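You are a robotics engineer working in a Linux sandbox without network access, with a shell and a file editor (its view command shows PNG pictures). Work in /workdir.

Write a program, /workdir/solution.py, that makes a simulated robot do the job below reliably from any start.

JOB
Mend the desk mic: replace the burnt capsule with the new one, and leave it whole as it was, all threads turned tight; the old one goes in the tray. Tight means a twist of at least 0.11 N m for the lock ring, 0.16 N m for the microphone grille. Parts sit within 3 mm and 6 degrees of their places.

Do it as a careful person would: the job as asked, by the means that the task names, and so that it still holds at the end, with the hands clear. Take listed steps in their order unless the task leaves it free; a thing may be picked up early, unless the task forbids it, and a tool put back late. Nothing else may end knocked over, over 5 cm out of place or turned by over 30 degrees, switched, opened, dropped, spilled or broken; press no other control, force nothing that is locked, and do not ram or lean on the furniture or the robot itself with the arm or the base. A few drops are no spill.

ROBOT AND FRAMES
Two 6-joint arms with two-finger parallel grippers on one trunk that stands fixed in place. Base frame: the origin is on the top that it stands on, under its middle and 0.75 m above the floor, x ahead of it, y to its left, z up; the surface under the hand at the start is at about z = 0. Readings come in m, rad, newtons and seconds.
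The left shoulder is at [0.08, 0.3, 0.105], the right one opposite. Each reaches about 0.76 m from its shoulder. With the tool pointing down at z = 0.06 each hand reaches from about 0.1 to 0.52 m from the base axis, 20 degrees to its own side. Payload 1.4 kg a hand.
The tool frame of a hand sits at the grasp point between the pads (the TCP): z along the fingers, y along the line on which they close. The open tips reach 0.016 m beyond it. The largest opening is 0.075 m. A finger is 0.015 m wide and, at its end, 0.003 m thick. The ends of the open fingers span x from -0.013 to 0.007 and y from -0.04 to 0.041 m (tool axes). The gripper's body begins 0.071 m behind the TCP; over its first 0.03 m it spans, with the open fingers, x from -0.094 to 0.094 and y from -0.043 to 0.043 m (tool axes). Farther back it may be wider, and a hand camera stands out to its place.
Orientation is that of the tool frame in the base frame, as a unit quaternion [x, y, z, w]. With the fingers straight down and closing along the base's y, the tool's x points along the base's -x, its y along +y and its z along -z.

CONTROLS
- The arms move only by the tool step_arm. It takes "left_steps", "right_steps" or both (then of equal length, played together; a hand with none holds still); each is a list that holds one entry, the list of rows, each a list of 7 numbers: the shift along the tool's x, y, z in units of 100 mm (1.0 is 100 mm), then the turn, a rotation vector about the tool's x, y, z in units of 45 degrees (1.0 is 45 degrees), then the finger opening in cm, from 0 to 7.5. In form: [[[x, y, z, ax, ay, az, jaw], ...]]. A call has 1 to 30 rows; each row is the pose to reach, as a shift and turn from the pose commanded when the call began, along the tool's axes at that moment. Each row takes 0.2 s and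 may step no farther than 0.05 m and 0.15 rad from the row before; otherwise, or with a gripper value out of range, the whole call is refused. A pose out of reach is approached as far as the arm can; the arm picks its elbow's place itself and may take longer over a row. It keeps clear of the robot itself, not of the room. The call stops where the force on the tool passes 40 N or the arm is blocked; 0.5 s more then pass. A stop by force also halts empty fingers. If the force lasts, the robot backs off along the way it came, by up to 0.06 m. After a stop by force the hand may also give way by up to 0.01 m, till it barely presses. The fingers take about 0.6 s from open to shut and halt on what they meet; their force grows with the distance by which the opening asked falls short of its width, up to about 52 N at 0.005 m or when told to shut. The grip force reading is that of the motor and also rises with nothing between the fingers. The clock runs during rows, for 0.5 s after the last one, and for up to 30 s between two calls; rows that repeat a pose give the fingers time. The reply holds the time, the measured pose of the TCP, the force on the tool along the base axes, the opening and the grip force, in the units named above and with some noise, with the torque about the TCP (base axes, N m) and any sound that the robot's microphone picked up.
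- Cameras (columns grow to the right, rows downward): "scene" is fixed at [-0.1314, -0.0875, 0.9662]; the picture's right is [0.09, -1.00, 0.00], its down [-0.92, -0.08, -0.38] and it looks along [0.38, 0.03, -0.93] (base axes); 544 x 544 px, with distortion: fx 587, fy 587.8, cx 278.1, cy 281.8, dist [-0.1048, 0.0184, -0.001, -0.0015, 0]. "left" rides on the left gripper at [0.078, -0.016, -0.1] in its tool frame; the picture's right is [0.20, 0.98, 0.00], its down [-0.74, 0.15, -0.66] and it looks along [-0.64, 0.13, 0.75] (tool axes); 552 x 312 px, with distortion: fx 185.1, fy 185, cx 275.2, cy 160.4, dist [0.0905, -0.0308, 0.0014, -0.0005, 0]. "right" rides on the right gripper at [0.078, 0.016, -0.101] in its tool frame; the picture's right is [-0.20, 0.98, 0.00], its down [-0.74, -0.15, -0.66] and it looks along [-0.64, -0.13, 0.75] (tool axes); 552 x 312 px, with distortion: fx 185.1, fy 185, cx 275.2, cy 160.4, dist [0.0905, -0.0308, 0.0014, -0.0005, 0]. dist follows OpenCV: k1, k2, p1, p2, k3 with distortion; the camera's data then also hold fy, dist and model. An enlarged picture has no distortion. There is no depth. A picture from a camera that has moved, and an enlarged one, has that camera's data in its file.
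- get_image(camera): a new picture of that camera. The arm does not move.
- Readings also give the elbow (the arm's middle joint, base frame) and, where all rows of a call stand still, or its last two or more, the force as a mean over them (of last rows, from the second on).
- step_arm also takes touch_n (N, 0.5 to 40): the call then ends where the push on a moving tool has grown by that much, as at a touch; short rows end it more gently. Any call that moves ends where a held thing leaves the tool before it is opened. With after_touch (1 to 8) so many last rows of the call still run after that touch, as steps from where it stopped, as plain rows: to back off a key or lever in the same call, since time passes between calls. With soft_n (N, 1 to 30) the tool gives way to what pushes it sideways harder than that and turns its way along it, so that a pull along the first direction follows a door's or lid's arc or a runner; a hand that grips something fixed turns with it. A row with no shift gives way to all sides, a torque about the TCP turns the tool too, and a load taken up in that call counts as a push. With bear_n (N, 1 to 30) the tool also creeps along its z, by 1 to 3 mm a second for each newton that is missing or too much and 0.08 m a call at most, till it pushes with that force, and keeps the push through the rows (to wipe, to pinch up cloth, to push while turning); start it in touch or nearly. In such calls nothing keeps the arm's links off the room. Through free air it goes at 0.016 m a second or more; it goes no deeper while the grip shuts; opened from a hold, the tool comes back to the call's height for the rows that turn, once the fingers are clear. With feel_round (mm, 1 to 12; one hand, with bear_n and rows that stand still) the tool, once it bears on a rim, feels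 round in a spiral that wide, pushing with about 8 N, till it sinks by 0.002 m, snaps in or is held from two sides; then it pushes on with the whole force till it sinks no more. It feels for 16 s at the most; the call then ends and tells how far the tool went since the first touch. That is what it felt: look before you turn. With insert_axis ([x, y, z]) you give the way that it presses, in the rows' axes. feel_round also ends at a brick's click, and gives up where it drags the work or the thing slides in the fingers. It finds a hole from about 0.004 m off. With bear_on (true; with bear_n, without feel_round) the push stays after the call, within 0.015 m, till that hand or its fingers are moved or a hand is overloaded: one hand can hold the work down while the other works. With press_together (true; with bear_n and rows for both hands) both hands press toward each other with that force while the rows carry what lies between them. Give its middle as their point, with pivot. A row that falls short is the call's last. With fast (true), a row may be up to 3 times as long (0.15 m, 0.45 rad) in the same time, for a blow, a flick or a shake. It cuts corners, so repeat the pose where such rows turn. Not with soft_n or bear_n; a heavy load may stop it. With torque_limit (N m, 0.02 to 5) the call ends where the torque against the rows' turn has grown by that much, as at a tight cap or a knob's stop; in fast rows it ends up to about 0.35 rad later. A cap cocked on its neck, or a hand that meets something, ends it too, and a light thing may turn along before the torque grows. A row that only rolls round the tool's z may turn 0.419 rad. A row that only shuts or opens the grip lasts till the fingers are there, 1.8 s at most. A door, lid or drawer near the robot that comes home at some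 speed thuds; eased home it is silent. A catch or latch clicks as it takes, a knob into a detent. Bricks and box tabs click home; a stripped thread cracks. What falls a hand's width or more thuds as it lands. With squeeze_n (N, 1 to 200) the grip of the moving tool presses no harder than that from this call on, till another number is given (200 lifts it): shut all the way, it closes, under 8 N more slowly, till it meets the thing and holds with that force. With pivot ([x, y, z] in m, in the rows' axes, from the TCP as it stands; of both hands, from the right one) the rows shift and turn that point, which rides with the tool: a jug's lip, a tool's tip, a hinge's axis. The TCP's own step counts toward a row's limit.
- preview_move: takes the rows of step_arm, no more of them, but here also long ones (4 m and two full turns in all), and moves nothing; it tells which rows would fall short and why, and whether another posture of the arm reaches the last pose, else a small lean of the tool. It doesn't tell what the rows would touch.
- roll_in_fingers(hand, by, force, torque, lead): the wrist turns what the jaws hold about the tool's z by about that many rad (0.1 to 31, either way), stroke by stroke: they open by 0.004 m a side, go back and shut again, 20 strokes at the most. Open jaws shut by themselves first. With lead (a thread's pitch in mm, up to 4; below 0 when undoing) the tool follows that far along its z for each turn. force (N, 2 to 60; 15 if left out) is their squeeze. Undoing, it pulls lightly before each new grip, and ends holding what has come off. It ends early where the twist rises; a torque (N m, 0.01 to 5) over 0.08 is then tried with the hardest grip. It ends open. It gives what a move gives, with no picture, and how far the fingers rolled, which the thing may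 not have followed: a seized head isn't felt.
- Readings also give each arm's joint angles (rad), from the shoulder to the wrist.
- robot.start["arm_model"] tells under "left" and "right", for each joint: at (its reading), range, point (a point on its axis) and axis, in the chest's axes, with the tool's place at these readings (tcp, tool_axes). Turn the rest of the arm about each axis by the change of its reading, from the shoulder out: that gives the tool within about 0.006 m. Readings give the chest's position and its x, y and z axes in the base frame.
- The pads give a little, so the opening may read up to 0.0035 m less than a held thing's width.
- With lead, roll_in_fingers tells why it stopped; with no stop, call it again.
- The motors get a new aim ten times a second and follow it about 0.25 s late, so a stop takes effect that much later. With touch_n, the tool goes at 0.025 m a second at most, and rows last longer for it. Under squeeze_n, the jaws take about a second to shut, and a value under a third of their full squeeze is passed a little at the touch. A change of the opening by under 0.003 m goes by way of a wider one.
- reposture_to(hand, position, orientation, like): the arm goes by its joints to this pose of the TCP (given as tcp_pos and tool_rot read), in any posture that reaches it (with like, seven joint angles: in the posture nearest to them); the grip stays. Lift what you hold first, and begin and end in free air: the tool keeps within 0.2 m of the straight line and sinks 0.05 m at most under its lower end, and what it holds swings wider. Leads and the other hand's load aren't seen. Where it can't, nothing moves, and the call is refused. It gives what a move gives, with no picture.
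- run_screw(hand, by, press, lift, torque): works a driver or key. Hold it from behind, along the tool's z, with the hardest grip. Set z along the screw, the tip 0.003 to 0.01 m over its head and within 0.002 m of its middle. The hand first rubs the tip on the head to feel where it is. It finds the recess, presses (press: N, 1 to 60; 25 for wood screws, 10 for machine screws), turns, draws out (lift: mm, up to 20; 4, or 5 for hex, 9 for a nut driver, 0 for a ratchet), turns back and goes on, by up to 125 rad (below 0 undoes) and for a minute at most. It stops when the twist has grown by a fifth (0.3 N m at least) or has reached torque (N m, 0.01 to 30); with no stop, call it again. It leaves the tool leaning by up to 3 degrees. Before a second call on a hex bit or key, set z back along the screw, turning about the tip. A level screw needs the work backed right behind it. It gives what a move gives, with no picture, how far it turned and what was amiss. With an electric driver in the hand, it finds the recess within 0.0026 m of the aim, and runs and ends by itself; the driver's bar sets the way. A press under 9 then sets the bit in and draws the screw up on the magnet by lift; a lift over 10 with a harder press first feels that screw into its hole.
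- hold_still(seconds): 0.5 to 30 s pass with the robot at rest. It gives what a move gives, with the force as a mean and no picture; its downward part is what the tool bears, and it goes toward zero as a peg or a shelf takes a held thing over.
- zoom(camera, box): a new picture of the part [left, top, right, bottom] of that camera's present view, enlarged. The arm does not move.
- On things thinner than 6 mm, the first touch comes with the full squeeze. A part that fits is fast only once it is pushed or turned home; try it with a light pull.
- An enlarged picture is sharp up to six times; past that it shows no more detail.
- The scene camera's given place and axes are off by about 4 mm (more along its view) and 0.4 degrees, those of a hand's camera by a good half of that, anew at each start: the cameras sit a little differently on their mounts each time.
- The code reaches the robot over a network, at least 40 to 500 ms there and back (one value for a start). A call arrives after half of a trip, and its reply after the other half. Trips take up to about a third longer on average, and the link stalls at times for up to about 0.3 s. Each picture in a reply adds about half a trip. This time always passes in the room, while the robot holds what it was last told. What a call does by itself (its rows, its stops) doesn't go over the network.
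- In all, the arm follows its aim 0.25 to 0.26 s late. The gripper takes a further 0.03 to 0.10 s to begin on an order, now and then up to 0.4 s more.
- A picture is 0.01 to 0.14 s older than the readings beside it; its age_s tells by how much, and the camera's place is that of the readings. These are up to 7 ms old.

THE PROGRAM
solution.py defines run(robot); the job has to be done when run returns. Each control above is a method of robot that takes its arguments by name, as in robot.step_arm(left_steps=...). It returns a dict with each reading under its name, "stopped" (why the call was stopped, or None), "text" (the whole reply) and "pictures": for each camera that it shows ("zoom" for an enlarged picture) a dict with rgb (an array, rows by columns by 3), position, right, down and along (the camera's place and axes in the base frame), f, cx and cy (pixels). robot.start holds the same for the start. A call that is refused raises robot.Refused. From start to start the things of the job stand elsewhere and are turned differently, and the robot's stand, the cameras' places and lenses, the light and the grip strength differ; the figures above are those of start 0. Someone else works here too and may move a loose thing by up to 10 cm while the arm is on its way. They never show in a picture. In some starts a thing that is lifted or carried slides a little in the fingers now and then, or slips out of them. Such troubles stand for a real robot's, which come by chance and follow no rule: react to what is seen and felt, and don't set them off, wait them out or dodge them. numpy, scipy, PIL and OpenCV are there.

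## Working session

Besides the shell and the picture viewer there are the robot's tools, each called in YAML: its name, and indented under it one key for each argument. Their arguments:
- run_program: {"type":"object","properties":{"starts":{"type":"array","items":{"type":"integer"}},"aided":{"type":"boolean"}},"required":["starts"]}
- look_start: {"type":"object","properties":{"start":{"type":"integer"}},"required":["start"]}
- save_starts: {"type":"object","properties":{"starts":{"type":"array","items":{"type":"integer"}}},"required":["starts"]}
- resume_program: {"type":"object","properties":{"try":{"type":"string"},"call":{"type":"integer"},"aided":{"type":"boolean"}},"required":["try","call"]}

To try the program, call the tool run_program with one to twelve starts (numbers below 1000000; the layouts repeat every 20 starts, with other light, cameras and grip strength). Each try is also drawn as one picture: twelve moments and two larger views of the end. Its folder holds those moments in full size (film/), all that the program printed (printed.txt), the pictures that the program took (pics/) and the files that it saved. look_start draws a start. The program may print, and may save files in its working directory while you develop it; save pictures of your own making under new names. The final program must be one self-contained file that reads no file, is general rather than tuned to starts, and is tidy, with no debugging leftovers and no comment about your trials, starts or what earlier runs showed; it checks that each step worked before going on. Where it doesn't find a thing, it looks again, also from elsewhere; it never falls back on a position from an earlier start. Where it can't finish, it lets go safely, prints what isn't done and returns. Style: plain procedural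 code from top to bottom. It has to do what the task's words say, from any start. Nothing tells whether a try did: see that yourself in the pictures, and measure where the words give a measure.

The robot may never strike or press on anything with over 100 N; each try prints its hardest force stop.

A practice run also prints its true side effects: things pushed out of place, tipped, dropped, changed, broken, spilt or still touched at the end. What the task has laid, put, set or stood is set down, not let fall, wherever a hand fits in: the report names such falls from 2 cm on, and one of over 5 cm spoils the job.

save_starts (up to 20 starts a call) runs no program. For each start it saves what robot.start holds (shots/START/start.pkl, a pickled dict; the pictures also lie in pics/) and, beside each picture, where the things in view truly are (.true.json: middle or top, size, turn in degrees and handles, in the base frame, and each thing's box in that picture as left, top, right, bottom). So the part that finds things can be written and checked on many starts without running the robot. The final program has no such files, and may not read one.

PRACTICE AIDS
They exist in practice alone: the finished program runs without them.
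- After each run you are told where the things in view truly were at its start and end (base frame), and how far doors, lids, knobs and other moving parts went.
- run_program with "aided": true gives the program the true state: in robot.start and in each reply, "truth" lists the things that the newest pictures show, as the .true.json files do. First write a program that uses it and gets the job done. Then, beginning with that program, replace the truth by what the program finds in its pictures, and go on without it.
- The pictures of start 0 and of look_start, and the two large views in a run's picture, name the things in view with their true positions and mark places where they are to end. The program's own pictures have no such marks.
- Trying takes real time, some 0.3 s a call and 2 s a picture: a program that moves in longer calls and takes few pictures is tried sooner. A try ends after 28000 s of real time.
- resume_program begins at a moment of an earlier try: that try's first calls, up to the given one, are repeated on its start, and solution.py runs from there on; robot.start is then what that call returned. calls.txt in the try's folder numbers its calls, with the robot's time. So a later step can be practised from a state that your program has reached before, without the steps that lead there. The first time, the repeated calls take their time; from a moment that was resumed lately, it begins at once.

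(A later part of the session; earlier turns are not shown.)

```bash
cd /workdir && cat src/c_see.py src/d_find.py
```

```text
# ---------------------------------------------------------------- seeing

# Outlines of the two open fingers as the hand's camera sees them, in tool axes.
FINGERS = np.array([[(9.7, -55.4, -47.8), (7.7, -43.8, -13.4), (5.6, -40.5, 16.4),
                     (5.6, -37.3, 15.2), (-6.6, -37.7, 15.6), (-30, -35.9, -23.1)],
                    [(9.7, 58.9, -53), (7.7, 44.4, -14), (5.6, 40.2, 16.6),
                     (5.6, 37.5, 14.9), (-6.6, 37.2, 12.6), (-30, 37.3, -24.1)]]) / 1000
AXES = ("right", "down", "along")


def project(picture, P):
    offset = P - picture["position"]
    depth = np.maximum(offset @ picture["along"], 1e-3)
    x, y = offset @ picture["right"] / depth, offset @ picture["down"] / depth
    if "dist" in picture:
        k1, k2, p1, p2, k3 = picture["dist"]
        r2 = np.minimum(x * x + y * y, 3.2)
        gain = 1 + r2 * (k1 + r2 * (k2 + r2 * k3))
        x, y = (x * gain + 2 * p1 * x * y + p2 * (r2 + 2 * x * x),
                y * gain + 2 * p2 * x * y + p1 * (r2 + 2 * y * y))
    return np.stack([picture["f"] * x + picture["cx"],
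                     picture.get("fy", picture["f"]) * y + picture["cy"]], -1)


def in_frame(picture, u):
    return ((u > 3) & (u < np.array(picture["rgb"].shape[1::-1]) - 4)).all(-1)


def from_hand(picture):
    """The picture with its camera placed by the hand's pose and the measured mount."""
    p, R = pose()
    return dict(picture, position=p + R @ S["mount"]["position"], tool=(p, R),
                gap=S["reading"]["right_width"] / 2, **{k: R @ S["mount"][k] for k in AXES})


def wide_view():
    return from_hand(call("get_image", camera="right")["pictures"]["right"])


def close_view(P, margin):
    """An enlarged picture from the hand that shows the points P with a margin (m) round them."""
    camera = from_hand(S["lens"])
    u = project(camera, P)
    reach = margin * camera["f"] / np.mean((P - camera["position"]) @ camera["along"])
    size = np.array(camera["rgb"].shape[1::-1], float)
    half = size / 2 * np.clip(((np.ptp(u, axis=0) + 2 * reach) / size).max(), 0.2, 0.99)
    middle = np.clip((u.max(0) + u.min(0)) / 2, half, size - half)
    box = [float(v) for v in np.r_[middle - half, middle + half]]
    return from_hand(call("zoom", camera="right", box=box)["pictures"]["zoom"])


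def body(name, foot, axis=UP):
    return {"name": name, "foot": np.array(foot, float), "axis": np.array(axis, float)}


def radius(name):
    return SHAPE[name][:, 0].max()


def height(name):
    return SHAPE[name][-1, 1]


def circle(part, r, h, count=12):
    x = unit(np.cross(part["axis"], [0.3, 0.9, 0.1]))
    t = np.arange(count)[:, None] * 2 * np.pi / count
    y = np.cross(part["axis"], x)
    return part["foot"] + part["axis"] * h + r * (np.cos(t) * x + np.sin(t) * y)


def hull(parts):
    return np.vstack([circle(part, r, h) for part in parts for r, h, _ in SHAPE[part["name"]]])


def outline(part, eye, step):
    """Points and tangents of the silhouette and the marked corners of a round part."""
    shape, axis = SHAPE[part["name"]], part["axis"]
    corners = shape[:, :2]
    eye_h = (eye - part["foot"]) @ axis
    towards = eye - part["foot"] - eye_h * axis
    eye_r = np.linalg.norm(towards)
    sides = np.diff(corners, axis=0)
    lengths = np.linalg.norm(sides, axis=1)
    sides /= lengths[:, None]
    rows = []
    for i, (dr, dh) in enumerate(sides):
        r, h = corners[i]
        if dh > 1e-6 and abs(cos := (dh * r - dr * (h - eye_h)) / (dh * eye_r)) < 1:
            count = max(1, int(lengths[i] / step))
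            t = (np.arange(count)[:, None] + 0.5) / count * lengths[i]
            for sin in np.sqrt(1 - cos * cos) * np.array([1, -1]):
                tangent = np.array([dr * cos, dr * sin, dh])
                rows.append(np.c_[[r * cos, r * sin, h] + t * tangent, 0 * t + tangent])
        if i:
            count = int(2 * np.pi * r / step) + 1
            t = (np.arange(count) + 0.5) * 2 * np.pi / count
            cos, sin = np.cos(t), np.sin(t)
            below, above = [side[1] * (r - eye_r * cos) < side[0] * (h - eye_h)
                            for side in sides[i - 1:i + 1]]
            convex = sides[i - 1, 0] * dh - sides[i - 1, 1] * dr > 1e-9
            shown = ((below != above) & convex) | (below & above & (shape[i, 2] > 0))
            rows.append(np.c_[r * cos, r * sin, h + 0 * t, -sin, cos, 0 * t][shown])
    rows = np.vstack(rows)
    frame = np.array([towards / eye_r, np.cross(axis, towards / eye_r), axis])
    return part["foot"] + rows[:, :3] @ frame, rows[:, 3:] @ frame


def hidden(picture, P, parts):
    """Which points lie behind one of the parts or behind the gripper."""
    rays = picture["position"] - P
    distance = np.linalg.norm(rays, axis=1)
    rays /= distance[:, None]
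    steps = np.r_[0.0005:0.01:0.001, 0.01:0.15:0.002]
    Q = P[:, None] + np.minimum(steps, distance[:, None])[..., None] * rays[:, None]
    covered = np.zeros(len(P), bool)
    for part in parts:
        shape, q = SHAPE[part["name"]], Q - part["foot"]
        h = q @ part["axis"]
        r = np.sqrt(np.maximum((q * q).sum(-1) - h * h, 0))
        skin = np.interp(h, shape[:, 1] + np.arange(len(shape)) * 1e-8, shape[:, 0])
        covered |= ((r < skin - 0.0003) & (h > 0.0002) & (h < shape[-1, 1] - 0.0002)).any(1)
    if "tool" in picture:
        p, R = picture["tool"]
        steps = np.minimum(np.arange(0.06, 0.16, 0.0015), distance[:, None])
        x, y, z = np.moveaxis((picture["position"] - steps[..., None] * rays[:, None] - p) @ R, 2, 0)
        back, out = TIP + 0.001 - z, abs(y) - picture["gap"]
        covered |= ((back > 0) & (out > 0.0006) & (x < 0.007 + 0.07 * back)
                    & (out < np.interp(back, [0, 0.031, 0.07], [0.004, 0.008, 0.023]))
                    & (x > np.interp(back, [0, 0.04, 0.088], [-0.008, -0.031, -0.094]))).any(1)
        covered |= rays @ R[:, 0] > -2.05 * (rays @ R[:, 2])
    return covered


def edge_points(picture, parts, others, step=0.0012):
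    P, T = map(np.vstack, zip(*[outline(part, picture["position"], step) for part in parts]))
    seen = ~hidden(picture, P, parts + others)
    return P[seen], T[seen]


def normals(picture, P, T):
    u = project(picture, P)
    along = project(picture, P + T * 1e-4) - u
    return u, along[:, ::-1] * [1, -1] / (np.linalg.norm(along, axis=1)[:, None] + 1e-12)


def tones(picture, blur):
    """Log colours, with hue weighted over brightness so that shadows count for less."""
    logs = np.log(cv2.GaussianBlur(picture["rgb"].astype(np.float32), (0, 0), blur) + 25)
    grey = logs.mean(2, keepdims=True)
    return 0.6 * grey + 1.5 * (logs - grey)


def sample(image, u):
    u = u.astype(np.float32)
    return cv2.remap(image, u[..., 0], u[..., 1], cv2.INTER_LINEAR, borderMode=cv2.BORDER_REPLICATE)


def nearest_edges(image, u, n, reach):
    """For each point, the distance along its normal to the likeliest edge, and that edge's weight."""
    s = np.arange(-reach - 1, reach + 1.01, 0.5)
    strip = u[:, None] + s[:, None] * n[:, None]
    values = sum(sample(image, strip + k * n[:, None, ::-1] * [1, -1]) for k in (-1.5, 0, 1.5)) / 3
    s, slope = s[2:-2], np.linalg.norm(values[:, 4:] - values[:, :-4], axis=2)
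    before, at, after = slope[:, :-2], slope[:, 1:-1], slope[:, 2:]
    peaks = np.where((at >= before) & (at > after), at, 0)
    best = np.arange(len(u)), (peaks * np.exp(-0.5 * (s[1:-1] / reach) ** 2)).argmax(1)
    bend = np.minimum(before[best] - 2 * at[best] + after[best], -1e-6)
    distance = s[1:-1][best[1]] + 0.5 * np.clip(0.5 * (before[best] - after[best]) / bend, -1, 1)
    return distance, np.clip(peaks[best] / 0.25, 0, 1) ** 2


def pull_to_edges(picture, image, P, T, reach, prior, so_far, centre):
    """One robust step of the shift and turn (about centre) that lays the points on edges.
    Also gives the share of the points that then lie on one."""
    u, n = normals(picture, P, T)
    distance, strength = nearest_edges(image, u, n, reach)
    J = np.stack([((project(picture, P + (e[:3] + np.cross(e[3:], P - centre)) * 1e-5) - u) * n)
                  .sum(1) / 1e-5 for e in np.eye(6)], 1)
    x = np.zeros(6)
    for scale in np.geomspace(reach, max(0.6, reach / 5), 6):
        weight = strength / (1 + ((distance - J @ x) / scale) ** 2) ** 2 / 8
        x = np.linalg.solve(J.T @ (J * weight[:, None]) + prior,
                            J.T @ (weight * distance) - prior @ so_far)
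    return x, np.mean((abs(distance - J @ x) < 1.3) & (strength > 0.08))


def shifted(parts, shift, rotation=(0, 0, 0), centre=0):
    R = turn(rotation)
    return [body(part["name"], centre + R @ (part["foot"] - centre) + shift, R @ part["axis"])
            for part in parts]


def fit(picture, parts, others, spread, frame=np.eye(3)):
    """Moves the parts as one onto the picture's edges. spread is how far they may be off, as a
    shift and a turn along the axes of frame. Gives the parts and the share of edges found."""
    image, both = tones(picture, 0.8), np.kron(np.eye(2), frame)
    prior, so_far = both @ np.diag(np.power(spread, -2.0)) @ both.T, np.zeros(6)
    for reach in (10, 7, 5, 3, 2, 2):
        P, T = edge_points(picture, parts, others)
        seen = in_frame(picture, project(picture, P))
        if seen.sum() < 25:
            return parts, 0.0
        centre = parts[0]["foot"]
        x, share = pull_to_edges(picture, image, P[seen], T[seen], reach, prior, so_far, centre)
        parts, so_far = shifted(parts, x[:3], x[3:], centre), so_far + x
    return parts, share


def slopes(picture, blur):
    image = tones(picture, blur)
    return [cv2.Sobel(image, -1, *order) * blur / 8 for order in ((1, 0), (0, 1))]


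def edge_scores(picture, gradient, P, T, shifts):
    """How well the edge points match the picture at each of the shifts, from 0 to 1."""
    n = normals(picture, P, T)[1]
    u = project(picture, shifts[:, None] + P)
    across = sample(gradient[0], u) * n[:, :1] + sample(gradient[1], u) * n[:, 1:]
    along = sample(gradient[1], u) * n[:, :1] - sample(gradient[0], u) * n[:, 1:]
    match = np.linalg.norm(across, axis=2) - np.linalg.norm(along, axis=2)
    return (np.clip(match / 0.06, -0.5, 1) * in_frame(picture, u)).mean(1)


def grid(first, second, reach, step):
    t = np.arange(-reach, reach + 1e-9, step)
    return (t[:, None, None] * first + t[:, None] * second).reshape(-1, 3)


def slide(picture, guesses, others, shifts, step):
    """Of several guesses at a group of parts, the one that matches best at its best shift."""
    depth = np.linalg.norm(guesses[0][0]["foot"] - picture["position"])
    gradient = slopes(picture, max(1.0, 0.6 * step * picture["f"] / depth))
    best = -1, guesses[0]
    for parts in guesses:
        P, T = edge_points(picture, parts, others, 0.003)
        if len(P) > 10:
            scores = edge_scores(picture, gradient, P, T, shifts)
            if scores.max() > best[0]:
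                best = scores.max(), shifted(parts, shifts[scores.argmax()])
    return best[1]


def measure_mount():
    """Finds where the hand's camera really sits, from the open fingers in its picture."""
    P, T = [], []
    for a, b in zip(FINGERS[:, :-1].reshape(-1, 3), FINGERS[:, 1:].reshape(-1, 3)):
        count = max(2, int(np.linalg.norm(b - a) / 0.0012))
        P += [a + (b - a) * (i + 0.5) / count for i in range(count)]
        T += [unit(b - a)] * count
    P, T = np.array(P), np.array(T)
    p, R = pose()
    picture = dict(close_view(p + P @ R.T, 0.008), **S["mount"])
    shifts = np.vstack([grid(picture["right"], picture["down"], 0.007, 0.0007) + picture["along"] * t
                        for t in np.arange(-0.009, 0.01, 0.003)])
    shift = shifts[edge_scores(picture, slopes(picture, 1.5), P, T, shifts).argmax()]
    image, prior = tones(picture, 0.8), np.diag([1e4] * 3 + [1e14] * 3)
    for reach in (6, 4, 3, 2, 2):
        x, share = pull_to_edges(picture, image, P + shift, T, reach, prior, np.zeros(6), 0)
        shift = shift + x[:3]
    if share > 0.7:
        S["mount"]["position"] = S["mount"]["position"] - shift
    return share > 0.7


# ---------------------------------------------------------------- finding

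CELL = 0.004
X, Y = np.eye(3)[:2]


def plane(lift=0.0):
    """A grid over the part of the desk that the right hand can reach."""
    x, y = np.mgrid[0.13:0.37:CELL, -0.58:0.34:CELL]
    return np.dstack([x, y, 0 * x + S["floor"] + lift])


def against_board(picture):
    """The picture's tones less those of the board, which is the brighter half of the desk."""
    image, u = tones(picture, 1.0), project(picture, plane())
    values = sample(image, u)[in_frame(picture, u)]
    if len(values) < 100:
        return image * 0
    return image - np.median(values[values.sum(1) >= np.median(values.sum(1))], 0)


def likeness(picture, image, gradient, parts, others, shifts):
    """How well the parts' outlines and colours match the picture at each shift, from 0 to 1."""
    P, T = edge_points(picture, parts, others, 0.004)
    colours = []
    for part in parts:
        shape = SHAPE[part["name"]]
        Q = np.vstack([circle(part, 0.8 * np.interp(h, shape[:, 1], shape[:, 0]), h, 8)
                       for h in height(part["name"]) * np.array([0.1, 0.5, 0.85])])
        Q = Q[~hidden(picture, Q, others + [other for other in parts if other is not part])]
        if len(Q):
            tone = sample(image, project(picture, shifts[:, None] + Q))
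            miss, size = ((tone - COLOUR[part["name"]]) ** 2).sum(2), (tone ** 2).sum(2)
            colours.append(size / (size + miss) * np.exp(-miss / 0.6))
    if len(P) < 15 or not colours:
        return np.zeros(len(shifts))
    edges = np.maximum(edge_scores(picture, gradient, P, T, shifts), 0)
    return edges * np.hstack(colours).mean(1)


def spot(picture, parts, others):
    """Where on the desk the parts show best in a wide picture, and how well."""
    image, gradient = against_board(picture), slopes(picture, 1.3)
    places = [shifted(parts, centre - parts[0]["foot"])
              for centre in plane()[7::15, 7::15].reshape(-1, 3)
              if in_frame(picture, project(picture, centre + grid(X, Y, 7 * CELL, 7 * CELL))).any()]
    best = [(0.0, parts)]
    for shifts in (grid(X, Y, 7 * CELL, CELL), grid(X, Y, CELL, 0.001)):
        found = []
        for here in places:
            scores = likeness(picture, image, gradient, here, others, shifts)
            scores[here[0]["foot"][0] + shifts[:, 0] > S["far"]] = 0
            for other in others:
                apart = np.linalg.norm((here[0]["foot"] + shifts - other["foot"])[:, :2], axis=1)
                scores[apart < radius(other["name"])] = 0
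            found.append((scores.max(), shifted(here, shifts[scores.argmax()])))
        best = sorted(found, key=lambda pair: -pair[0])[:6] or best
        places = [here for _, here in best]
    return best[0]


def spot_tray(picture):
    """The middle of the red tray in a wide picture, or None if too little of it shows."""
    P = plane(0.012)
    u = project(picture, P)
    red, green, blue = np.moveaxis(sample(against_board(picture), u), 2, 0)
    mask = (red - green > 0.7) & (blue - green > -0.35) & (red > -0.1) & in_frame(picture, u)
    count, labels = cv2.connectedComponents(mask.astype(np.uint8))
    for label in range(1, count):
        points = P[labels == label][:, :2].astype(np.float32)
        middle, size, _ = cv2.minAreaRect(points)
        if (0.065 < min(size) < 0.105 and 0.085 < max(size) < 0.13
                and len(points) * CELL ** 2 > 0.45 * size[0] * size[1]):
            return np.array([*middle, S["floor"] + TRAY_FLOOR])
    return None


def bare_board(picture):
    """The cells of the plane that show the empty board round the mic."""
    P = plane()
    u = project(picture, P)
    steep = np.linalg.norm(np.dstack(slopes(picture, 1.3)), axis=2)
    tone = sample(against_board(picture), u)
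    smooth = ((sample(cv2.dilate(steep, np.ones((2, 2))), u) < 0.035) & in_frame(picture, u)
              & (np.ptp(tone, axis=2) < 0.3) & (tone.mean(2) > -0.4))
    labels = cv2.connectedComponents(smooth.astype(np.uint8), connectivity=4)[1]
    beside = smooth & (abs(P - S["mic"]["foot"]) < [0.025, 0.09, 1]).all(2)
    return np.isin(labels, [k for k in set(labels[beside]) if (labels[beside] == k).sum() > 15])
```

```bash
cd /workdir && cat src/e_reach.py
```

```text
# ---------------------------------------------------------------- getting to things

def on_mic(name, lift=0.0):
    """A part on the mic's axis, lift above its seat."""
    mic = S["mic"]
    return body(name, mic["foot"] + mic["axis"] * (SEAT[name] + lift), mic["axis"])


def stack(*leave_out):
    return [on_mic(name) for name in S["stack"] if name not in leave_out]


def loose(*leave_out):
    return [part for name, part in S["loose"].items() if name not in leave_out]


def in_hand():
    p, R = pose()
    held = S["held"]
    return [body(held["name"], p + R @ held["foot"], R @ held["axis"])] if held else []


def top(parts):
    return hull(parts)[:, 2].max()


def aim(part, yaw):
    """The hand's pose that brings the held part to where part is, or else that grasps it."""
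    held = S["held"] or body(part["name"], UP * GRASP[part["name"]][0], -UP)
    R = down(yaw, part["axis"]) @ turn(np.cross(held["axis"], -UP))
    return part["foot"] - R @ held["foot"], R


def opening(name):
    return min(0.075, GRASP[name][1] + 0.024)


def clearance(p, R, width, obstacles):
    """How near the hand comes to the obstacles, its own arm's base and what is behind the board."""
    points = [(x, side * (width / 2 + out), TIP - back)
              for back, out, reach in ((0, 0.004, 0.008), (0.02, 0.007, 0.02), (0.04, 0.012, 0.031),
                                       (0.055, 0.018, 0.05), (0.07, 0.023, 0.07))
              for x in np.linspace(-reach, 0.01, 4) for side in (1, -1)]
    points += [(x, y, -0.071) for x in np.linspace(-0.096, 0.105, 12)
               for y in np.linspace(-0.046, 0.046, 5)]
    Q = p + np.array(points) @ R.T
    posts = np.array([(*S["model"]["right"]["point"][0][:2], 0.06, 0.17)]
                     + [(*part["foot"][:2], r, part["foot"][2] + h)
                        for part in obstacles for r, h, _ in SHAPE[part["name"]]])
    aside = np.linalg.norm(Q[:, None, :2] - posts[:, :2], axis=2) - posts[:, 2]
    behind = S["far"] + 0.008 + 0.75 * (Q[:, 2] - S["floor"]) - Q[:, 0]
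    return min(np.maximum(aside, Q[:, 2:] - posts[:, 3]).min(), 0.8 * behind.min())


def best_yaw(part):
    """The hand's yaw that leaves most room at a part on the desk, and that room."""
    obstacles, middle = stack() + loose(part["name"]), azimuth(part["foot"])
    room, yaw = max((min(0.022, clearance(*aim(part, yaw), opening(part["name"]), obstacles))
                     - 4e-5 * abs(yaw - middle), yaw) for yaw in middle + np.arange(-105, 106, 15))
    return yaw, room


def safe_height():
    return top(stack()) + max(TIP, overhang()) + 0.014


def travel(p, R):
    """Goes over the top of everything to above p."""
    here, high = pose()[0], max(safe_height(), p[2])
    if here[2] < high - 0.004:
        move(np.r_[here[:2], high], step=0.012)
    target = np.r_[p[:2], high]
    stopped = move(target, R, step=0.025)
    if stopped or off_by(target, R) > 0.015:
        raise Trouble("the hand can't get to its place")


def lower(p, R, expected=0.0):
    """Moves gently to a pose; tells whether something stopped the hand. The joints' friction can
    feel like a touch, so one that comes farther than expected from p has to repeat itself."""
    stalls = 0
    for _ in range(8):
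        before = pose()[0]
        if not move(p, R, step=0.004, touch_n=5):
            return False
        stalls = stalls + 1 if np.linalg.norm(pose()[0] - before) < 0.0012 else 0
        if stalls == 2 or off_by(p, R) < expected:
            break
    return True


def locate(parts, others, reach=0.006, tilts=(0,), picture=None):
    """Looks at parts that stand about where they are thought to. Gives None if they don't.
    The grille's rim mirrors the board, so less of its outline shows and its height is kept."""
    picture = picture or close_view(hull(parts), reach + 0.004)
    guesses = [shifted(parts, 0, (a, b, 0), parts[-1]["foot"]) for a in tilts for b in tilts]
    parts = slide(picture, guesses, others, grid(X, Y, reach, 0.001), 0.001)
    shiny = parts[0]["name"] == "grille" and parts[0]["foot"][2] < S["floor"] + 0.03
    tilt, rise = 0.012 + max(tilts), 1e-4 if shiny else 0.6 * reach
    parts, share = fit(picture, parts, others, (reach, reach, rise, tilt, tilt, 1e-4))
    return parts if share > (0.25 if shiny else 0.5) else None


def see_mic(*leave_out, **options):
    """Updates the mic's place from a close look; tells whether it was seen."""
    S["mic"] = shifted([S["mic"]], 0, np.cross(S["mic"]["axis"], UP), S["mic"]["foot"] + 0.08 * UP)[0]
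    if "grille" not in S["stack"]:
        leave_out += ("liner",)
    held = in_hand()
    others = held + [part for part in stack(*[part["name"] for part in held])
                     if part["name"] in leave_out]
    found = locate(stack(*leave_out), others, **options)
    if found:
        S["mic"] = found[0]
    return bool(found)


def wide_views():
    """Pictures of the desk from ever more places."""
    travel(*pose())
    yield wide_view()
    yield call("get_image", camera="scene")["pictures"]["scene"]
    for y, yaw in ((-0.15, -10), (-0.38, -10), (0.0, 20), (-0.15, -60), (-0.15, 100)):
        travel(np.array([0.26, y, 0.19]), down(yaw))
        yield wide_view()


def search(parts, others):
    """Likely places of parts that stand on the desk, each offered once."""
    tried = []
    for picture in wide_views():
        score, found = spot(picture, parts, others + tried)
        if score > 0.4:
            yield found
            tried.append(body("capsule", found[0]["foot"] - UP * height("capsule")))


def over_mic(yaw, room=0.0):
    travel(S["mic"]["foot"] + UP * (safe_height() + room - S["mic"]["foot"][2]), down(yaw))


def find_mic(side=0, room=0.0, tilts=(0,)):
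    """Brings the hand over the mic, turned by side from the arm's heading, and locates the mic."""
    places = search(stack(), loose())
    while True:
        over_mic(azimuth(S["mic"]["foot"]) + side, room)
        if see_mic(reach=0.03 if len(tilts) > 1 else 0.016, tilts=tilts):
            return
        S["mic"] = next(places, [None])[0] or give_up("the mic is not to be seen")


def find_part(name):
    """Brings the hand over a part on the desk and locates it. Gives the yaw to grasp it with."""
    places = search([body(name, (0, 0, 0))], stack() + loose(name))
    while True:
        if name in S["loose"]:
            part = body(name, S["loose"][name]["foot"])
            yaw = best_yaw(part)[0]
            travel(*aim(part, yaw))
            found = locate([part], stack() + loose(name), reach=0.02)
            if found:
                S["loose"][name] = found[0]
                return yaw
        S["loose"][name] = next(places, [None])[0] or give_up("the %s is not to be seen" % name)


def give_up(reason):
    raise Trouble(reason)


def find_tray():
    for picture in wide_views():
        tray = spot_tray(picture)
        if tray is not None:
            return tray
    raise Trouble("the tray is not to be seen")


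def free_spot(name):
    """A place on the board where a part can stand and be grasped again, and the yaw for it."""
    over_mic(-10)
    bare = bare_board(wide_view())
    P = plane()[bare]
    room = cv2.distanceTransform(bare.astype(np.uint8), cv2.DIST_L2, 5)[bare] * CELL - radius(name)
    away = np.linalg.norm((P - S["mic"]["foot"])[:, :2], axis=1)
    room = np.minimum(room + 0.004, away - 0.08)
    for part in loose(name):
        apart = np.linalg.norm((P - part["foot"])[:, :2], axis=1)
        room = np.minimum(room, apart - radius(name) - radius(part["name"]) - 0.02)
    scores, options = np.minimum(room, 0.022) - 0.05 * away, []
    while len(options) < 10 and (room[scores > -1] > 0.006).any():
        i = np.where(room > 0.006, scores, -1).argmax()
        yaw, gap = best_yaw(body(name, P[i]))
        options.append((scores[i] + gap, gap, yaw, tuple(P[i])))
        scores[np.linalg.norm(P - P[i], axis=1) < 0.025] = -1
    if not options or max(options)[1] < 0.004:
        raise Trouble("there is no room on the board for the " + name)
    return body(name, max(options)[3]), max(options)[2]
```

```bash
cd /workdir && cat src/f_job.py
```

```text
# ---------------------------------------------------------------- handling the parts

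def shut(part):
    """Grips a part that is between the fingers, and notes how it lies in them."""
    name = part["name"]
    jaws(0, squeeze_n=GRASP[name][2])
    if not holds(name):
        raise Trouble("the fingers missed the " + name)
    p, R = pose()
    S["held"] = body(name, R.T @ (part["foot"] - p) * [1, 0, 1],
                     unit(R.T @ part["axis"] * [1, 0, 1]))


def release(width):
    S["held"] = None
    ease()
    jaws(width)


def see_held():
    """Locates the held part and the mic in one picture.
    Gives the part's height over its seat and its distance from the mic's axis."""
    name, (p, R) = S["held"]["name"], pose()
    rest = stack(name)
    picture = close_view(hull(rest + in_hand()), 0.005)
    share = 0
    for tilts, handicap in (((0,), 0), ((-0.3, -0.2, -0.1, 0.1, 0.2, 0.3), 0.08)):
        guesses = [shifted(in_hand(), 0, R[:, 1] * tilt, p) for tilt in tilts]
        guess = slide(picture, guesses, rest, grid(R[:, 0], R[:, 2], 0.008, 0.0008), 0.0008)
        found = fit(picture, guess, rest, (0.003, 0.0004, 0.003, 0.006, 0.02, 1e-4), R)
        if found[1] - handicap >= share:
            held, share = found
        if share > 0.75:
            break
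    if share < 0.4:
        raise Trouble("the %s is not to be seen in the fingers" % name)
    S["held"] = body(name, R.T @ (held[0]["foot"] - p), R.T @ held[0]["axis"])
    if not see_mic(name, picture=picture):
        raise Trouble("the mic has moved")
    return from_seat(held[0])


def from_seat(part):
    offset, axis = part["foot"] - on_mic(part["name"])["foot"], S["mic"]["axis"]
    return offset @ axis, np.linalg.norm(np.cross(offset, axis))


def grip_on_mic(name, lift, yaw):
    """Closes the fingers, which are already round it, on a part of the mic."""
    for _ in range(3):
        settle(*aim(on_mic(name, lift), yaw), within=0.0012)
        if not see_mic(name):
            raise Trouble("the mic has moved")
        if np.linalg.norm(pose()[0] - aim(on_mic(name, lift), yaw)[0]) < 0.002:
            break
    shut(on_mic(name, lift))


def reach_round(name, side):
    """Lowers the open fingers round a part on the mic. Gives the hand's yaw."""
    jaws(opening(name))
    find_mic(side)
    yaw = azimuth(S["mic"]["foot"]) + side
    settle(*aim(on_mic(name, top(stack()) + TIP + 0.008 - aim(on_mic(name), yaw)[0][2]), yaw))
    if lower(*aim(on_mic(name), yaw)):
        raise Trouble("the fingers met something over the " + name)
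    return yaw


def stroke(name, lift, sweep, press, step, **options):
    """Turns the held part by sweep degrees along its thread, pushing down with press (N).
    Gives the angle that it went and whether it was stopped."""
    first = heading()
    turns = np.r_[0, np.linspace(0, sweep, int(abs(sweep) / step) + 2)]
    stopped = follow([aim(on_mic(name, lift + PITCH * t / 360), first + t) for t in turns],
                     press, **options)
    return (heading() - first - sweep / 2 + 180) % 360 - 180 + sweep / 2, bool(stopped)


def take_anew(name, lift, yaw):
    """Lets go of a threaded part, turns the hand round it to yaw and grips it again."""
    release(GRASP[name][1] + 0.016)
    move(*aim(on_mic(name, lift), yaw), fast=True)
    grip_on_mic(name, lift, yaw)


def unscrew(name, yaw):
    """Turns the held part till it lifts off its thread."""
    turned = lift = 0
    for _ in range(12):
        turned += stroke(name, lift, 2 * SWING, 3 if turned else 10, 15, fast=True)[0]
        lift = THREAD * min(1, turned / TURNS)
        if turned > TURNS + 90:
            move(*aim(on_mic(name, THREAD + 0.009), heading()), step=0.003)
            if see_held()[0] > THREAD + 0.0025:
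                return
            lower(*aim(on_mic(name), heading()), THREAD + 0.002)
        take_anew(name, lift, yaw)
    raise Trouble("the %s does not come off" % name)


def take_off(name):
    yaw = reach_round(name, -SWING if name in TIGHT else 0)
    grip_on_mic(name, 0, yaw)
    if name in TIGHT:
        unscrew(name, yaw)
    S["stack"].remove(name)
    clear = top(stack()) + 0.008 - on_mic(name)["foot"][2]
    move(*aim(on_mic(name, clear), heading()), step=0.005)
    if see_held()[0] < clear - 0.006:
        raise Trouble("the %s does not come off" % name)


def pick_up(name):
    jaws(opening(name))
    yaw = find_part(name)
    part = S["loose"][name]
    p, R = aim(part, yaw)
    settle(np.r_[p[:2], top([part]) + TIP + 0.01], R, within=0.002)
    found = locate([body(name, part["foot"])], stack() + loose(name))
    if not found or lower(*aim(found[0], yaw)):
        raise Trouble("the %s is not where it was" % name)
    settle(*aim(found[0], yaw), within=0.0012)
    shut(found[0])
    del S["loose"][name]


def set_down(part, yaw):
    """Stands the held part at this place, and looks whether it stands there."""
    name = part["name"]
    travel(*aim(part, yaw))
    for above in (0.045, 0.025):
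        move(*aim(shifted([part], above * UP)[0], yaw))
    touched = lower(*aim(shifted([part], -0.016 * UP)[0], yaw), 0.02)
    placed = in_hand()[0]
    if not touched or placed["foot"][2] > part["foot"][2] + 0.011:
        raise Trouble("the %s could not be set down" % name)
    release(opening(name))
    S["loose"][name] = body(name, placed["foot"])
    p, R = pose()
    move(np.r_[p[:2], top([placed]) + TIP + 0.012], step=0.008)
    found = locate([S["loose"][name]], stack() + loose(name))
    if not found:
        raise Trouble("the %s does not stand" % name)
    S["loose"][name] = found[0]


def put_in_tray():
    name = S["held"]["name"]
    over_mic(-10)
    tray = find_tray()
    for _ in range(3):
        place = body(name, tray - 0.012 * unit(np.r_[(tray - S["model"]["right"]["point"][0])[:2], 0]))
        travel(*aim(place, azimuth(tray)))
        last, tray = tray, find_tray()
        if np.linalg.norm(tray - last) < 0.025:
            return set_down(body(name, place["foot"] + tray - last), azimuth(tray))
    raise Trouble("the tray does not stay in one place")


def line_up(name, lift, yaw):
    """Brings the held part onto the mic's axis, lift above its seat."""
    for above in (0.006, 0.004, 0.002, 0, 0, 0):
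        move(*aim(on_mic(name, lift + above), yaw), step=0.008, lead=0.75)
        if see_held()[1] < PLAY[name] and above < 0.005:
            return


def put_on(name):
    """Lowers the held part onto the mic, as far as it goes without turning."""
    side = SWING if name in TIGHT else 0
    find_mic(side)
    yaw, rest = azimuth(S["mic"]["foot"]) + side, THREAD * (name in TIGHT)
    see_held()
    for _ in range(3):
        line_up(name, top(stack()) + 0.004 - on_mic(name)["foot"][2], yaw)
        if name == "lock ring" and not lower(*aim(on_mic(name, RING_LIP + 0.006), yaw)):
            line_up(name, RING_LIP, yaw)
        lower(*aim(on_mic(name, rest - 0.008), yaw), 0.009)
        if see_held()[0] < rest + 0.0025:
            S["stack"].append(name)
            return
    raise Trouble("the %s does not go on" % name)


def screw_home(name):
    """Turns the held part down its thread, in short strokes at the end, till the twist has twice
    been well over what is asked. The wrist's friction is part of what is read."""
    yaw, turned, left = azimuth(S["mic"]["foot"]) + SWING, 0, 2 * SWING
    loaded = tight = 0
    while tight < 2:
        lift = THREAD * max(0, 1 - turned / TURNS)
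        if turned > TURNS + 500 or loaded > 8:
            raise Trouble("the %s does not get tight" % name)
        if left < 6:
            take_anew(name, lift, yaw)
            left = 2 * SWING
        if loaded or turned > TURNS - 30:
            went, stopped = stroke(name, lift, -7, 7 + loaded, 4)
        else:
            went, stopped = stroke(name, lift, -min(left, TURNS - 15 - turned), 7, 8.4, torque_limit=0.15)
        turned, left, twist = turned - went, left + went, S["reading"]["right_torque"][2]
        loaded = loaded + 1 if stopped or twist > 0.13 else 0
        tight = tight + (twist > TIGHT[name] + 0.09) if loaded else 0
    if turned < TURNS - 300:
        raise Trouble("the %s jams on its thread" % name)


def seat_error(name):
    """Lets go, draws the hand back and gives how far a part on the mic is from its seat."""
    release(opening(name))
    over_mic(heading())
    found = see_mic(name) and locate([on_mic(name)], stack(name), reach=0.004)
    return from_seat(found[0]) if found else (np.inf, np.inf)


# ---------------------------------------------------------------- the job

def begin(robot):
    start = robot.start
    S.update(robot=robot, reading=start, model=start["arm_model"], lens=start["pictures"]["right"],
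             chest=np.array(start["chest position"]), zero=np.zeros(6), lag=np.zeros(6),
             jaw={"right": 7.5, "left": 7.5}, held=None, floor=0.005, far=0.36, loose={},
             stack=["mic", "burnt capsule", "lock ring", "liner", "grille", "windscreen"])
    p, R = pose()
    S["mount"] = {"position": R.T @ (S["lens"]["position"] - p),
                  **{k: R.T @ S["lens"][k] for k in AXES}}
    S["mic"] = body("mic", (0, 0, S["floor"]))


def clear_left():
    """Draws the left arm in and swings it aside, out of the right arm's way to the tray."""
    aims = [joints("left")]
    p, R, _ = forward(aims[0], "left")
    base, swing = np.array(S["model"]["left"]["point"][0]) * [1, 1, 0], turn(UP * np.radians(55))
    for pose_ in ((p + [-0.04, 0, 0.035], R), (base + swing @ [0.27, 0, 0.16], down(55))):
        aims.append(solve(*pose_, aims[-1], TIP, "left"))
    if play(aims, "left"):
        raise Trouble("the left arm is blocked")


def level():
    """Measures the errors of the wrist's joints: from whichever side the hand looks at it,
    the mic stands upright and in one place."""
    def errors(x):
        rows = [x[:3] / 0.06]
        for q, point, axis in views:
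            p, R, _ = forward(q + np.r_[0, 0, 0, x[:3]])
            rows += [(p + R @ point - x[3:]) / 0.0006, (R @ axis)[:2] / 0.004]
        return np.concatenate(rows)

    views, measured = [], measure_mount()
    S["mic"] = spot(S["robot"].start["pictures"]["scene"], stack(), [])[1][0]
    for side in (0, 55, SWING, -55, -SWING):
        before = S["mic"]["foot"]
        if not measured:
            over_mic(azimuth(before) + side, 0.012)
            measured = measure_mount()
        find_mic(side, 0.004 if views else 0.014, (0,) if views else (0, -0.07, 0.07))
        if np.linalg.norm(S["mic"]["foot"] - before) > 0.012:
            views.clear()
        (p, R), axis = pose(), S["mic"]["axis"]
        point = S["mic"]["foot"] + 0.1 * axis
        views.append((joints(), R.T @ (point - p), R.T @ axis))
        x = least_squares(errors, np.r_[S["zero"][3:], point], loss="soft_l1", x_scale=0.01).x
        S["zero"][3:], S["mic"], S["floor"] = x[:3], body("mic", x[3:] - 0.1 * UP), x[5] - 0.1


def survey():
    """Notes the far edge of the board and the place of the new capsule."""
    over_mic(-10)
    picture = wide_view()
    bare = bare_board(picture)
    if bare.sum() < 500:
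        raise Trouble("the board is not to be seen")
    S["far"] = np.percentile(plane()[bare][:, 0], 99) + 0.008
    score, found = spot(picture, [body("capsule", (0, 0, 0))], stack())
    if score > 0.4:
        S["loose"]["capsule"] = found[0]


def remove(name):
    if name in S["stack"]:
        take_off(name)
    if name == "burnt capsule":
        if not S["held"]:
            pick_up(name)
        put_in_tray()
    elif S["held"]:
        set_down(*free_spot(name))
    else:
        find_part(name)


def refit(name):
    if name in S["stack"]:
        take_off(name)
    if not S["held"]:
        pick_up(name)
    put_on(name)
    if name in TIGHT:
        screw_home(name)
    high, aside = seat_error(name)
    if abs(high) > 0.0025 or aside > 0.003:
        raise Trouble("the %s is not home" % name)


def recover(name):
    """Gets the hand clear after a step has failed and looks whether the part is on the mic."""
    if S["held"] and holds(name) and name not in S["stack"]:
        return travel(*pose())
    release(opening(name))
    S["stack"] = [other for other in S["stack"] if other != name] + [name]
    over_mic(azimuth(S["mic"]["foot"]), 0.01)
    if not (see_mic(name, reach=0.016) and locate([on_mic(name)], stack(name))):
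        S["stack"].remove(name)


def attempt(step, name):
    for tries_left in (3, 2, 1, 0):
        try:
            if tries_left < 3:
                recover(name)
            return step(name)
        except Trouble as trouble:
            if not tries_left:
                raise
            print("Trying again, since", trouble)


STEPS = ([(remove, name) for name in ("windscreen", "grille", "liner", "lock ring", "burnt capsule")]
         + [(refit, name) for name in ("capsule", "lock ring", "liner", "grille", "windscreen")])


def run(robot):
    begin(robot)
    clear_left()
    level()
    survey()
    for step, name in STEPS:
        attempt(step, name)
    travel(np.array([0.28, -0.32, 0.18]), down(0))
```

```bash
cd /workdir && cat dev/harness.py dev/build.py dev/lg.sh dev/tw.py; ls runs/020_start15 runs/020_start15/film; cat runs/020_start15/printed.txt | tail -30
```

```text
# ================================================================ dev harness
import pickle, builtins, traceback, time as _time, functools
np.set_printoptions(precision=1, suppress=True, linewidth=200)
_LOG = open("log.txt", "w")
D = {"n": 0, "depth": 0, "truth": {}, "fits": 0}
_TN = {'desk mic': 'mic', 'burnt capsule': 'burnt', 'capsule': 'capsule', 'lock ring': 'ring', 'foam liner': 'liner',
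       'microphone grille': 'grille', 'foam windscreen': 'wind', 'scrap tray': 'tray'}
def log(*a): builtins.print(" " * D["depth"] + " ".join(str(x) for x in a), file=_LOG, flush=True)
def mm(v): return np.array2string(np.array(v, float) * 1000, precision=1, suppress_small=True)
_call = call
def call(control, **arguments):
    D["n"] += 1
    try:
        reply = _call(control, **arguments)
    except Exception as e:
        D["n"] -= 1
        log("REFUSED", control, e); raise
    if control == "step_arm":
        p, R = pose()
        opts = {k: v for k, v in arguments.items() if "steps" not in k}
        extra = [l for l in reply["text"].split("\n") if not l.startswith(("left_", "right_", "time_s", "chest", "right joints", "left joints", "truth"))]
        log("#%d %.1f rows %d" % (D["n"], reply["time_s"], len(list(arguments.values())[0][0])), opts or "", mm(p), "yaw %.0f" % heading(),
            "F", reply["right_wrist_force"], "T", reply["right_torque"], "w %.1f %.0f" % (reply["right_width"] * 1000, reply["right_grip_force"]),
            " | ".join(x for x in extra if x.strip()).replace("the force on the tool changed by as much as was asked; the commanded pose now lies on the row's line, as far", "TOUCH")[:400])
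    for t in reply.get("truth") or []:
        if t["name"] in _TN:
            v = (tuple(int(round(x * 1000)) for x in t.get("centre", t.get("top"))), t.get("yaw"), t.get("tilt"), t.get("foot_top_z"))
            if D["truth"].get(t["name"]) != v:
                log("   T", _TN[t["name"]], *v); D["truth"][t["name"]] = v
    return reply
_play = play
_PL = open("play.pkl", "wb")
def play(aims, hand="right", **options):
    q0, t0, n0 = joints(hand), S["reading"]["time_s"], D["n"]
    r = _play(aims, hand, **options)
    if hand == "right":
        pickle.dump(dict(aims=np.array(aims), q0=q0, q1=joints(), t0=t0, t1=S["reading"]["time_s"], n=D["n"], stopped=r, options=options, held=bool(S["held"]),
                         pos=S["reading"]["right_tcp_pos"], rot=S["reading"]["right_tool_rot"]), _PL); _PL.flush()
    return r
_fit = fit
def fit(picture, parts, others, spread, frame=np.eye(3)):
    out, share = _fit(picture, parts, others, spread, frame)
    log("fit#%d" % D["n"], [p["name"][:5] for p in parts], "share %.2f" % share, mm(out[0]["foot"]), "axis", np.degrees(out[0]["axis"][:2]), "moved", mm(out[0]["foot"] - parts[0]["foot"]))
    D["fits"] += 1
    pickle.dump(dict(picture={k: v for k, v in picture.items() if k != "rgb"}, n=D["n"], parts=parts, others=others, spread=spread, frame=frame, out=out, share=share,
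                     held=S["held"], truth=dict(D["truth"])), open("fit%03d_%04d.pkl" % (D["fits"], D["n"]), "wb"))
    return out, share
def _short(v):
    if isinstance(v, dict) and "foot" in v: return v["name"] + mm(v["foot"])
    if isinstance(v, dict): return "{..}"
    if isinstance(v, (list, tuple)): return "(" + ", ".join(_short(x) for x in v) + ")"
    if isinstance(v, np.ndarray): return mm(v) if v.shape == (3,) else "arr"
    if isinstance(v, float): return "%.4g" % v
    return str(v)
def _wrap(name, enter=True):
    f = globals().get(name)
    if f is None: return
    def g(*a, **k):
        if enter: log(">>", name, _short(a)); D["depth"] += 1
        try: r = f(*a, **k)
        except Trouble as e:
            log("!!", name, type(e).__name__, e); raise
        finally: D["depth"] -= enter
        if r is not None: log("<<", name, _short(r), *([mm(S["held"]["foot"]), np.degrees(S["held"]["axis"][:2])] if name == "see_held" else []))
        return r
    g.__name__ = name
    globals()[name] = g
for _n in "level survey take_off pick_up set_down put_in_tray put_on screw_home unscrew line_up recover stand_up".split(): _wrap(_n)
for _n in "see_held stroke seat_error free_spot spot spot_tray measure_mount".split(): _wrap(_n, False)
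def checkpoint(tag):
    state = {k: v for k, v in S.items() if k != "robot"}
    state["reading"] = {k: v for k, v in state["reading"].items() if k != "pictures"}
    state["lens"] = dict(state["lens"], rgb=state["lens"]["rgb"].shape)
    pickle.dump((state, D["n"]), open("ck_%s_%04d.pkl" % (tag, D["n"]), "wb"))
    log("== checkpoint", tag, D["n"], "zero", np.degrees(S["zero"][3:]), "mount", mm(S["mount"]["position"]), "far %.3f floor %.4f" % (S["far"], S["floor"]))
def restore(robot, blob):
    state, D["n"] = pickle.loads(blob)
    state["lens"]["rgb"] = np.zeros(state["lens"]["rgb"], np.uint8)
    S.update(state, robot=robot)
    if "right_width" in robot.start: S["reading"] = robot.start
def _step(i, f):
    def g(name):
        checkpoint("%02d" % i); log(">>>>", f.__name__, name); return f(name)
    g.__name__ = f.__name__
    return g
STEPS = [(_step(i, f), name) for i, (f, name) in enumerate(STEPS)]
_run = run
def run(robot):
    try:
        if RESUME:
            restore(robot, RESUME); resumed(robot)
        else:
            if LAST is not None: del STEPS[LAST + 1:]
            _run(robot)
        checkpoint("end")
    except Exception:
        log(traceback.format_exc()); builtins.print(traceback.format_exc()[-300:])
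        checkpoint("fail")
def print(*a): log("PRINT", *a); builtins.print(*a)
def resumed(robot):
    for step, name in STEPS[FIRST:None if LAST is None else LAST + 1]:
        attempt(step, name)
"""build.py [--final] [--last N] [--from ck.pkl [--first N]] [--extra file]"""
import sys, glob, os, argparse
ap=argparse.ArgumentParser(); ap.add_argument('--final',action='store_true'); ap.add_argument('--last',type=int); ap.add_argument('--ck'); ap.add_argument('--first',type=int); ap.add_argument('--extra')
a=ap.parse_args()
src='\n'.join(open(f).read() for f in sorted(glob.glob('/workdir/src/*.py')))
if not a.final:
    first=a.first
    if a.ck and first is None: first=int(os.path.basename(a.ck).split('_')[1])
    src+='\nRESUME = %r\nFIRST = %r\nLAST = %r\n'%(open(a.ck,'rb').read() if a.ck else None,first,a.last)+open('/workdir/dev/harness.py').read()
    if a.extra: src+='\n'+open(a.extra).read()
compile(src,'solution.py','exec'); open('/workdir/solution.py','w').write(src); print(len(src.splitlines()),'lines')
#!/bin/bash
# lg.sh run pattern before after [nth]
f=/workdir/runs/$1/log.txt; n=$(grep -n -E "$2" $f | sed -n ${5:-1}p | cut -d: -f1)
sed -n "$((n-$3)),$((n+$4))p" $f | sed -E 's/along as the tool got//; s/ \(right hand\)//; s/ T \[[^]]*\]//; s/ +/ /g; s/\[ /[/g; s/\{.touch_n.: 5\}/t/; s/ rows / r/; s/stopped in row/stop/; s/ \[0\.[0-9]+, 0\.[0-9]+\]$//; s/ moved .*//' | cut -c1-${W:-150}
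import re,sys,glob
for d in sorted(glob.glob('/workdir/runs/%s_start*'%sys.argv[1]),key=lambda s:int(s.split('start')[1])):
    L=open(d+'/log.txt').read().split('\n'); on=False; out=[]; mic=None
    for i,l in enumerate(L):
        if '>> screw_home' in l: on=True; out.append('\n    '+l.split('(')[1][:5]); tot=0; m0=mic
        if m:=re.search(r'T mic \([^)]*\) (\S+)',l): mic=float(m[1])
        if on and (m:=re.search(r'T \[\S+ \S+ (\S+)\] w',l)): tz=float(m[1]); fz=float(re.search(r'F \[\S+ \S+ (\S+)\]',l)[1])
        if on and (m:=re.search(r'<< stroke \((\S+), (\w+)',l)):
            tot-=float(m[1]); 
            if tot>1040 or m[2]=='True' or tz>.12: out.append('%.0f:%.2f%s'%(tot,tz,'!' if m[2]=='True' else ''))
        if on and ('seat_error' in l or '!!' in l): on=False; out.append('Fz %.0f mic %s>%s %s'%(fz,m0,mic,l.strip()[13:32]))
    print(d.split('/')[-1],' '.join(out))
runs/020_start15:
calls.txt
ck_00_0015.pkl
ck_01_0040.pkl
ck_02_0106.pkl
ck_03_0130.pkl
ck_04_0203.pkl
ck_04_0237.pkl
ck_05_0258.pkl
ck_06_0283.pkl
ck_06_0295.pkl
ck_07_0391.pkl
ck_08_0419.pkl
ck_08_0432.pkl
ck_08_0436.pkl
ck_08_0444.pkl
ck_fail_0447.pkl
film
film.png
fit001_0005.pkl
fit002_0007.pkl
fit003_0009.pkl
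fit004_0011.pkl
fit005_0013.pkl
fit006_0018.pkl
fit007_0025.pkl
fit008_0027.pkl
fit009_0030.pkl
fit010_0030.pkl
fit011_0040.pkl
fit012_0044.pkl
fit013_0049.pkl
fit014_0056.pkl
fit015_0064.pkl
fit016_0072.pkl
fit017_0079.pkl
fit018_0081.pkl
fit019_0088.pkl
fit020_0092.pkl
fit021_0092.pkl
fit022_0094.pkl
fit023_0094.pkl
fit024_0094.pkl
fit025_0106.pkl
fit026_0110.pkl
fit027_0117.pkl
fit028_0120.pkl
fit029_0120.pkl
fit030_0130.pkl
fit031_0134.pkl
fit032_0140.pkl
fit033_0148.pkl
fit034_0156.pkl
fit035_0164.pkl
fit036_0171.pkl
fit037_0180.pkl
fit038_0184.pkl
fit039_0184.pkl
fit040_0186.pkl
fit041_0186.pkl
fit042_0203.pkl
fit043_0207.pkl
fit044_0213.pkl
fit045_0216.pkl
fit046_0216.pkl
fit047_0258.pkl
fit048_0262.pkl
fit049_0265.pkl
fit050_0271.pkl
fit051_0272.pkl
fit052_0272.pkl
fit053_0274.pkl
fit054_0274.pkl
fit055_0274.pkl
fit056_0276.pkl
fit057_0276.pkl
fit058_0276.pkl
fit059_0278.pkl
fit060_0278.pkl
fit061_0278.pkl
fit062_0282.pkl
fit063_0283.pkl
fit064_0286.pkl
fit065_0290.pkl
fit066_0294.pkl
fit067_0295.pkl
fit068_0298.pkl
fit069_0303.pkl
fit070_0306.pkl
fit071_0314.pkl
fit072_0315.pkl
fit073_0315.pkl
fit074_0317.pkl
fit075_0317.pkl
fit076_0319.pkl
fit077_0319.pkl
fit078_0321.pkl
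fit079_0321.pkl
fit080_0323.pkl
fit081_0323.pkl
fit082_0325.pkl
fit083_0325.pkl
fit084_0327.pkl
fit085_0327.pkl
fit086_0330.pkl
fit087_0330.pkl
fit088_0332.pkl
fit089_0332.pkl
fit090_0334.pkl
fit091_0334.pkl
fit092_0340.pkl
fit093_0340.pkl
fit094_0346.pkl
fit095_0357.pkl
fit096_0359.pkl
fit097_0368.pkl
fit098_0379.pkl
fit099_0390.pkl
fit100_0391.pkl
fit101_0394.pkl
fit102_0396.pkl
fit103_0404.pkl
fit104_0405.pkl
fit105_0405.pkl
fit106_0407.pkl
fit107_0407.pkl
fit108_0409.pkl
fit109_0409.pkl
fit110_0411.pkl
fit111_0411.pkl
fit112_0414.pkl
fit113_0414.pkl
fit114_0418.pkl
fit115_0419.pkl
fit116_0422.pkl
fit117_0425.pkl
fit118_0434.pkl
fit119_0438.pkl
fit120_0446.pkl
fit121_0447.pkl
fit122_0447.pkl
log.txt
pics
play.pkl
printed.txt
solution.py

runs/020_start15/film:
00_0s.png
01_51s.png
02_88s.png
03_120s.png
04_173s.png
05_244s.png
06_339s.png
07_460s.png
08_599s.png
09_708s.png
10_828s.png
11_894s.png
Trying again, since the burnt capsule could not be set down
Trying again, since the lock ring is not where it was
Trying again, since the hand can't get to its place
Trying again, since the hand can't get to its place
Trying again, since the hand can't get to its place
 put_on
    see_held()
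    ~~~~~~~~^^
  File "solution.py", line 1230, in g
    try: r = f(*a, **k)
             ~^^^^^^^^^
  File "solution.py", line 859, in see_held
    raise Trouble("the %s is not to be seen in the fingers" % name)
<run_path>.Trouble: the grille is not to be seen in the fingers
```

```bash
cd /workdir && grep -n -i "thud\|PRINT" runs/020_start15/log.txt | cut -c1-260 | head -60
```

```text
381:PRINT Trying again, since the burnt capsule could not be set down
486:PRINT Trying again, since the lock ring is not where it was
744:PRINT Trying again, since the hand can't get to its place
773:PRINT Trying again, since the hand can't get to its place
814: #443 884.5 rows 24  [ 262.4 -128.1  189.4] yaw -9 F [1.3, 1.3, 0.9] T [-0.05, -0.01, 0.03] w 43.5 34 heard: thud
821:PRINT Trying again, since the hand can't get to its place
```

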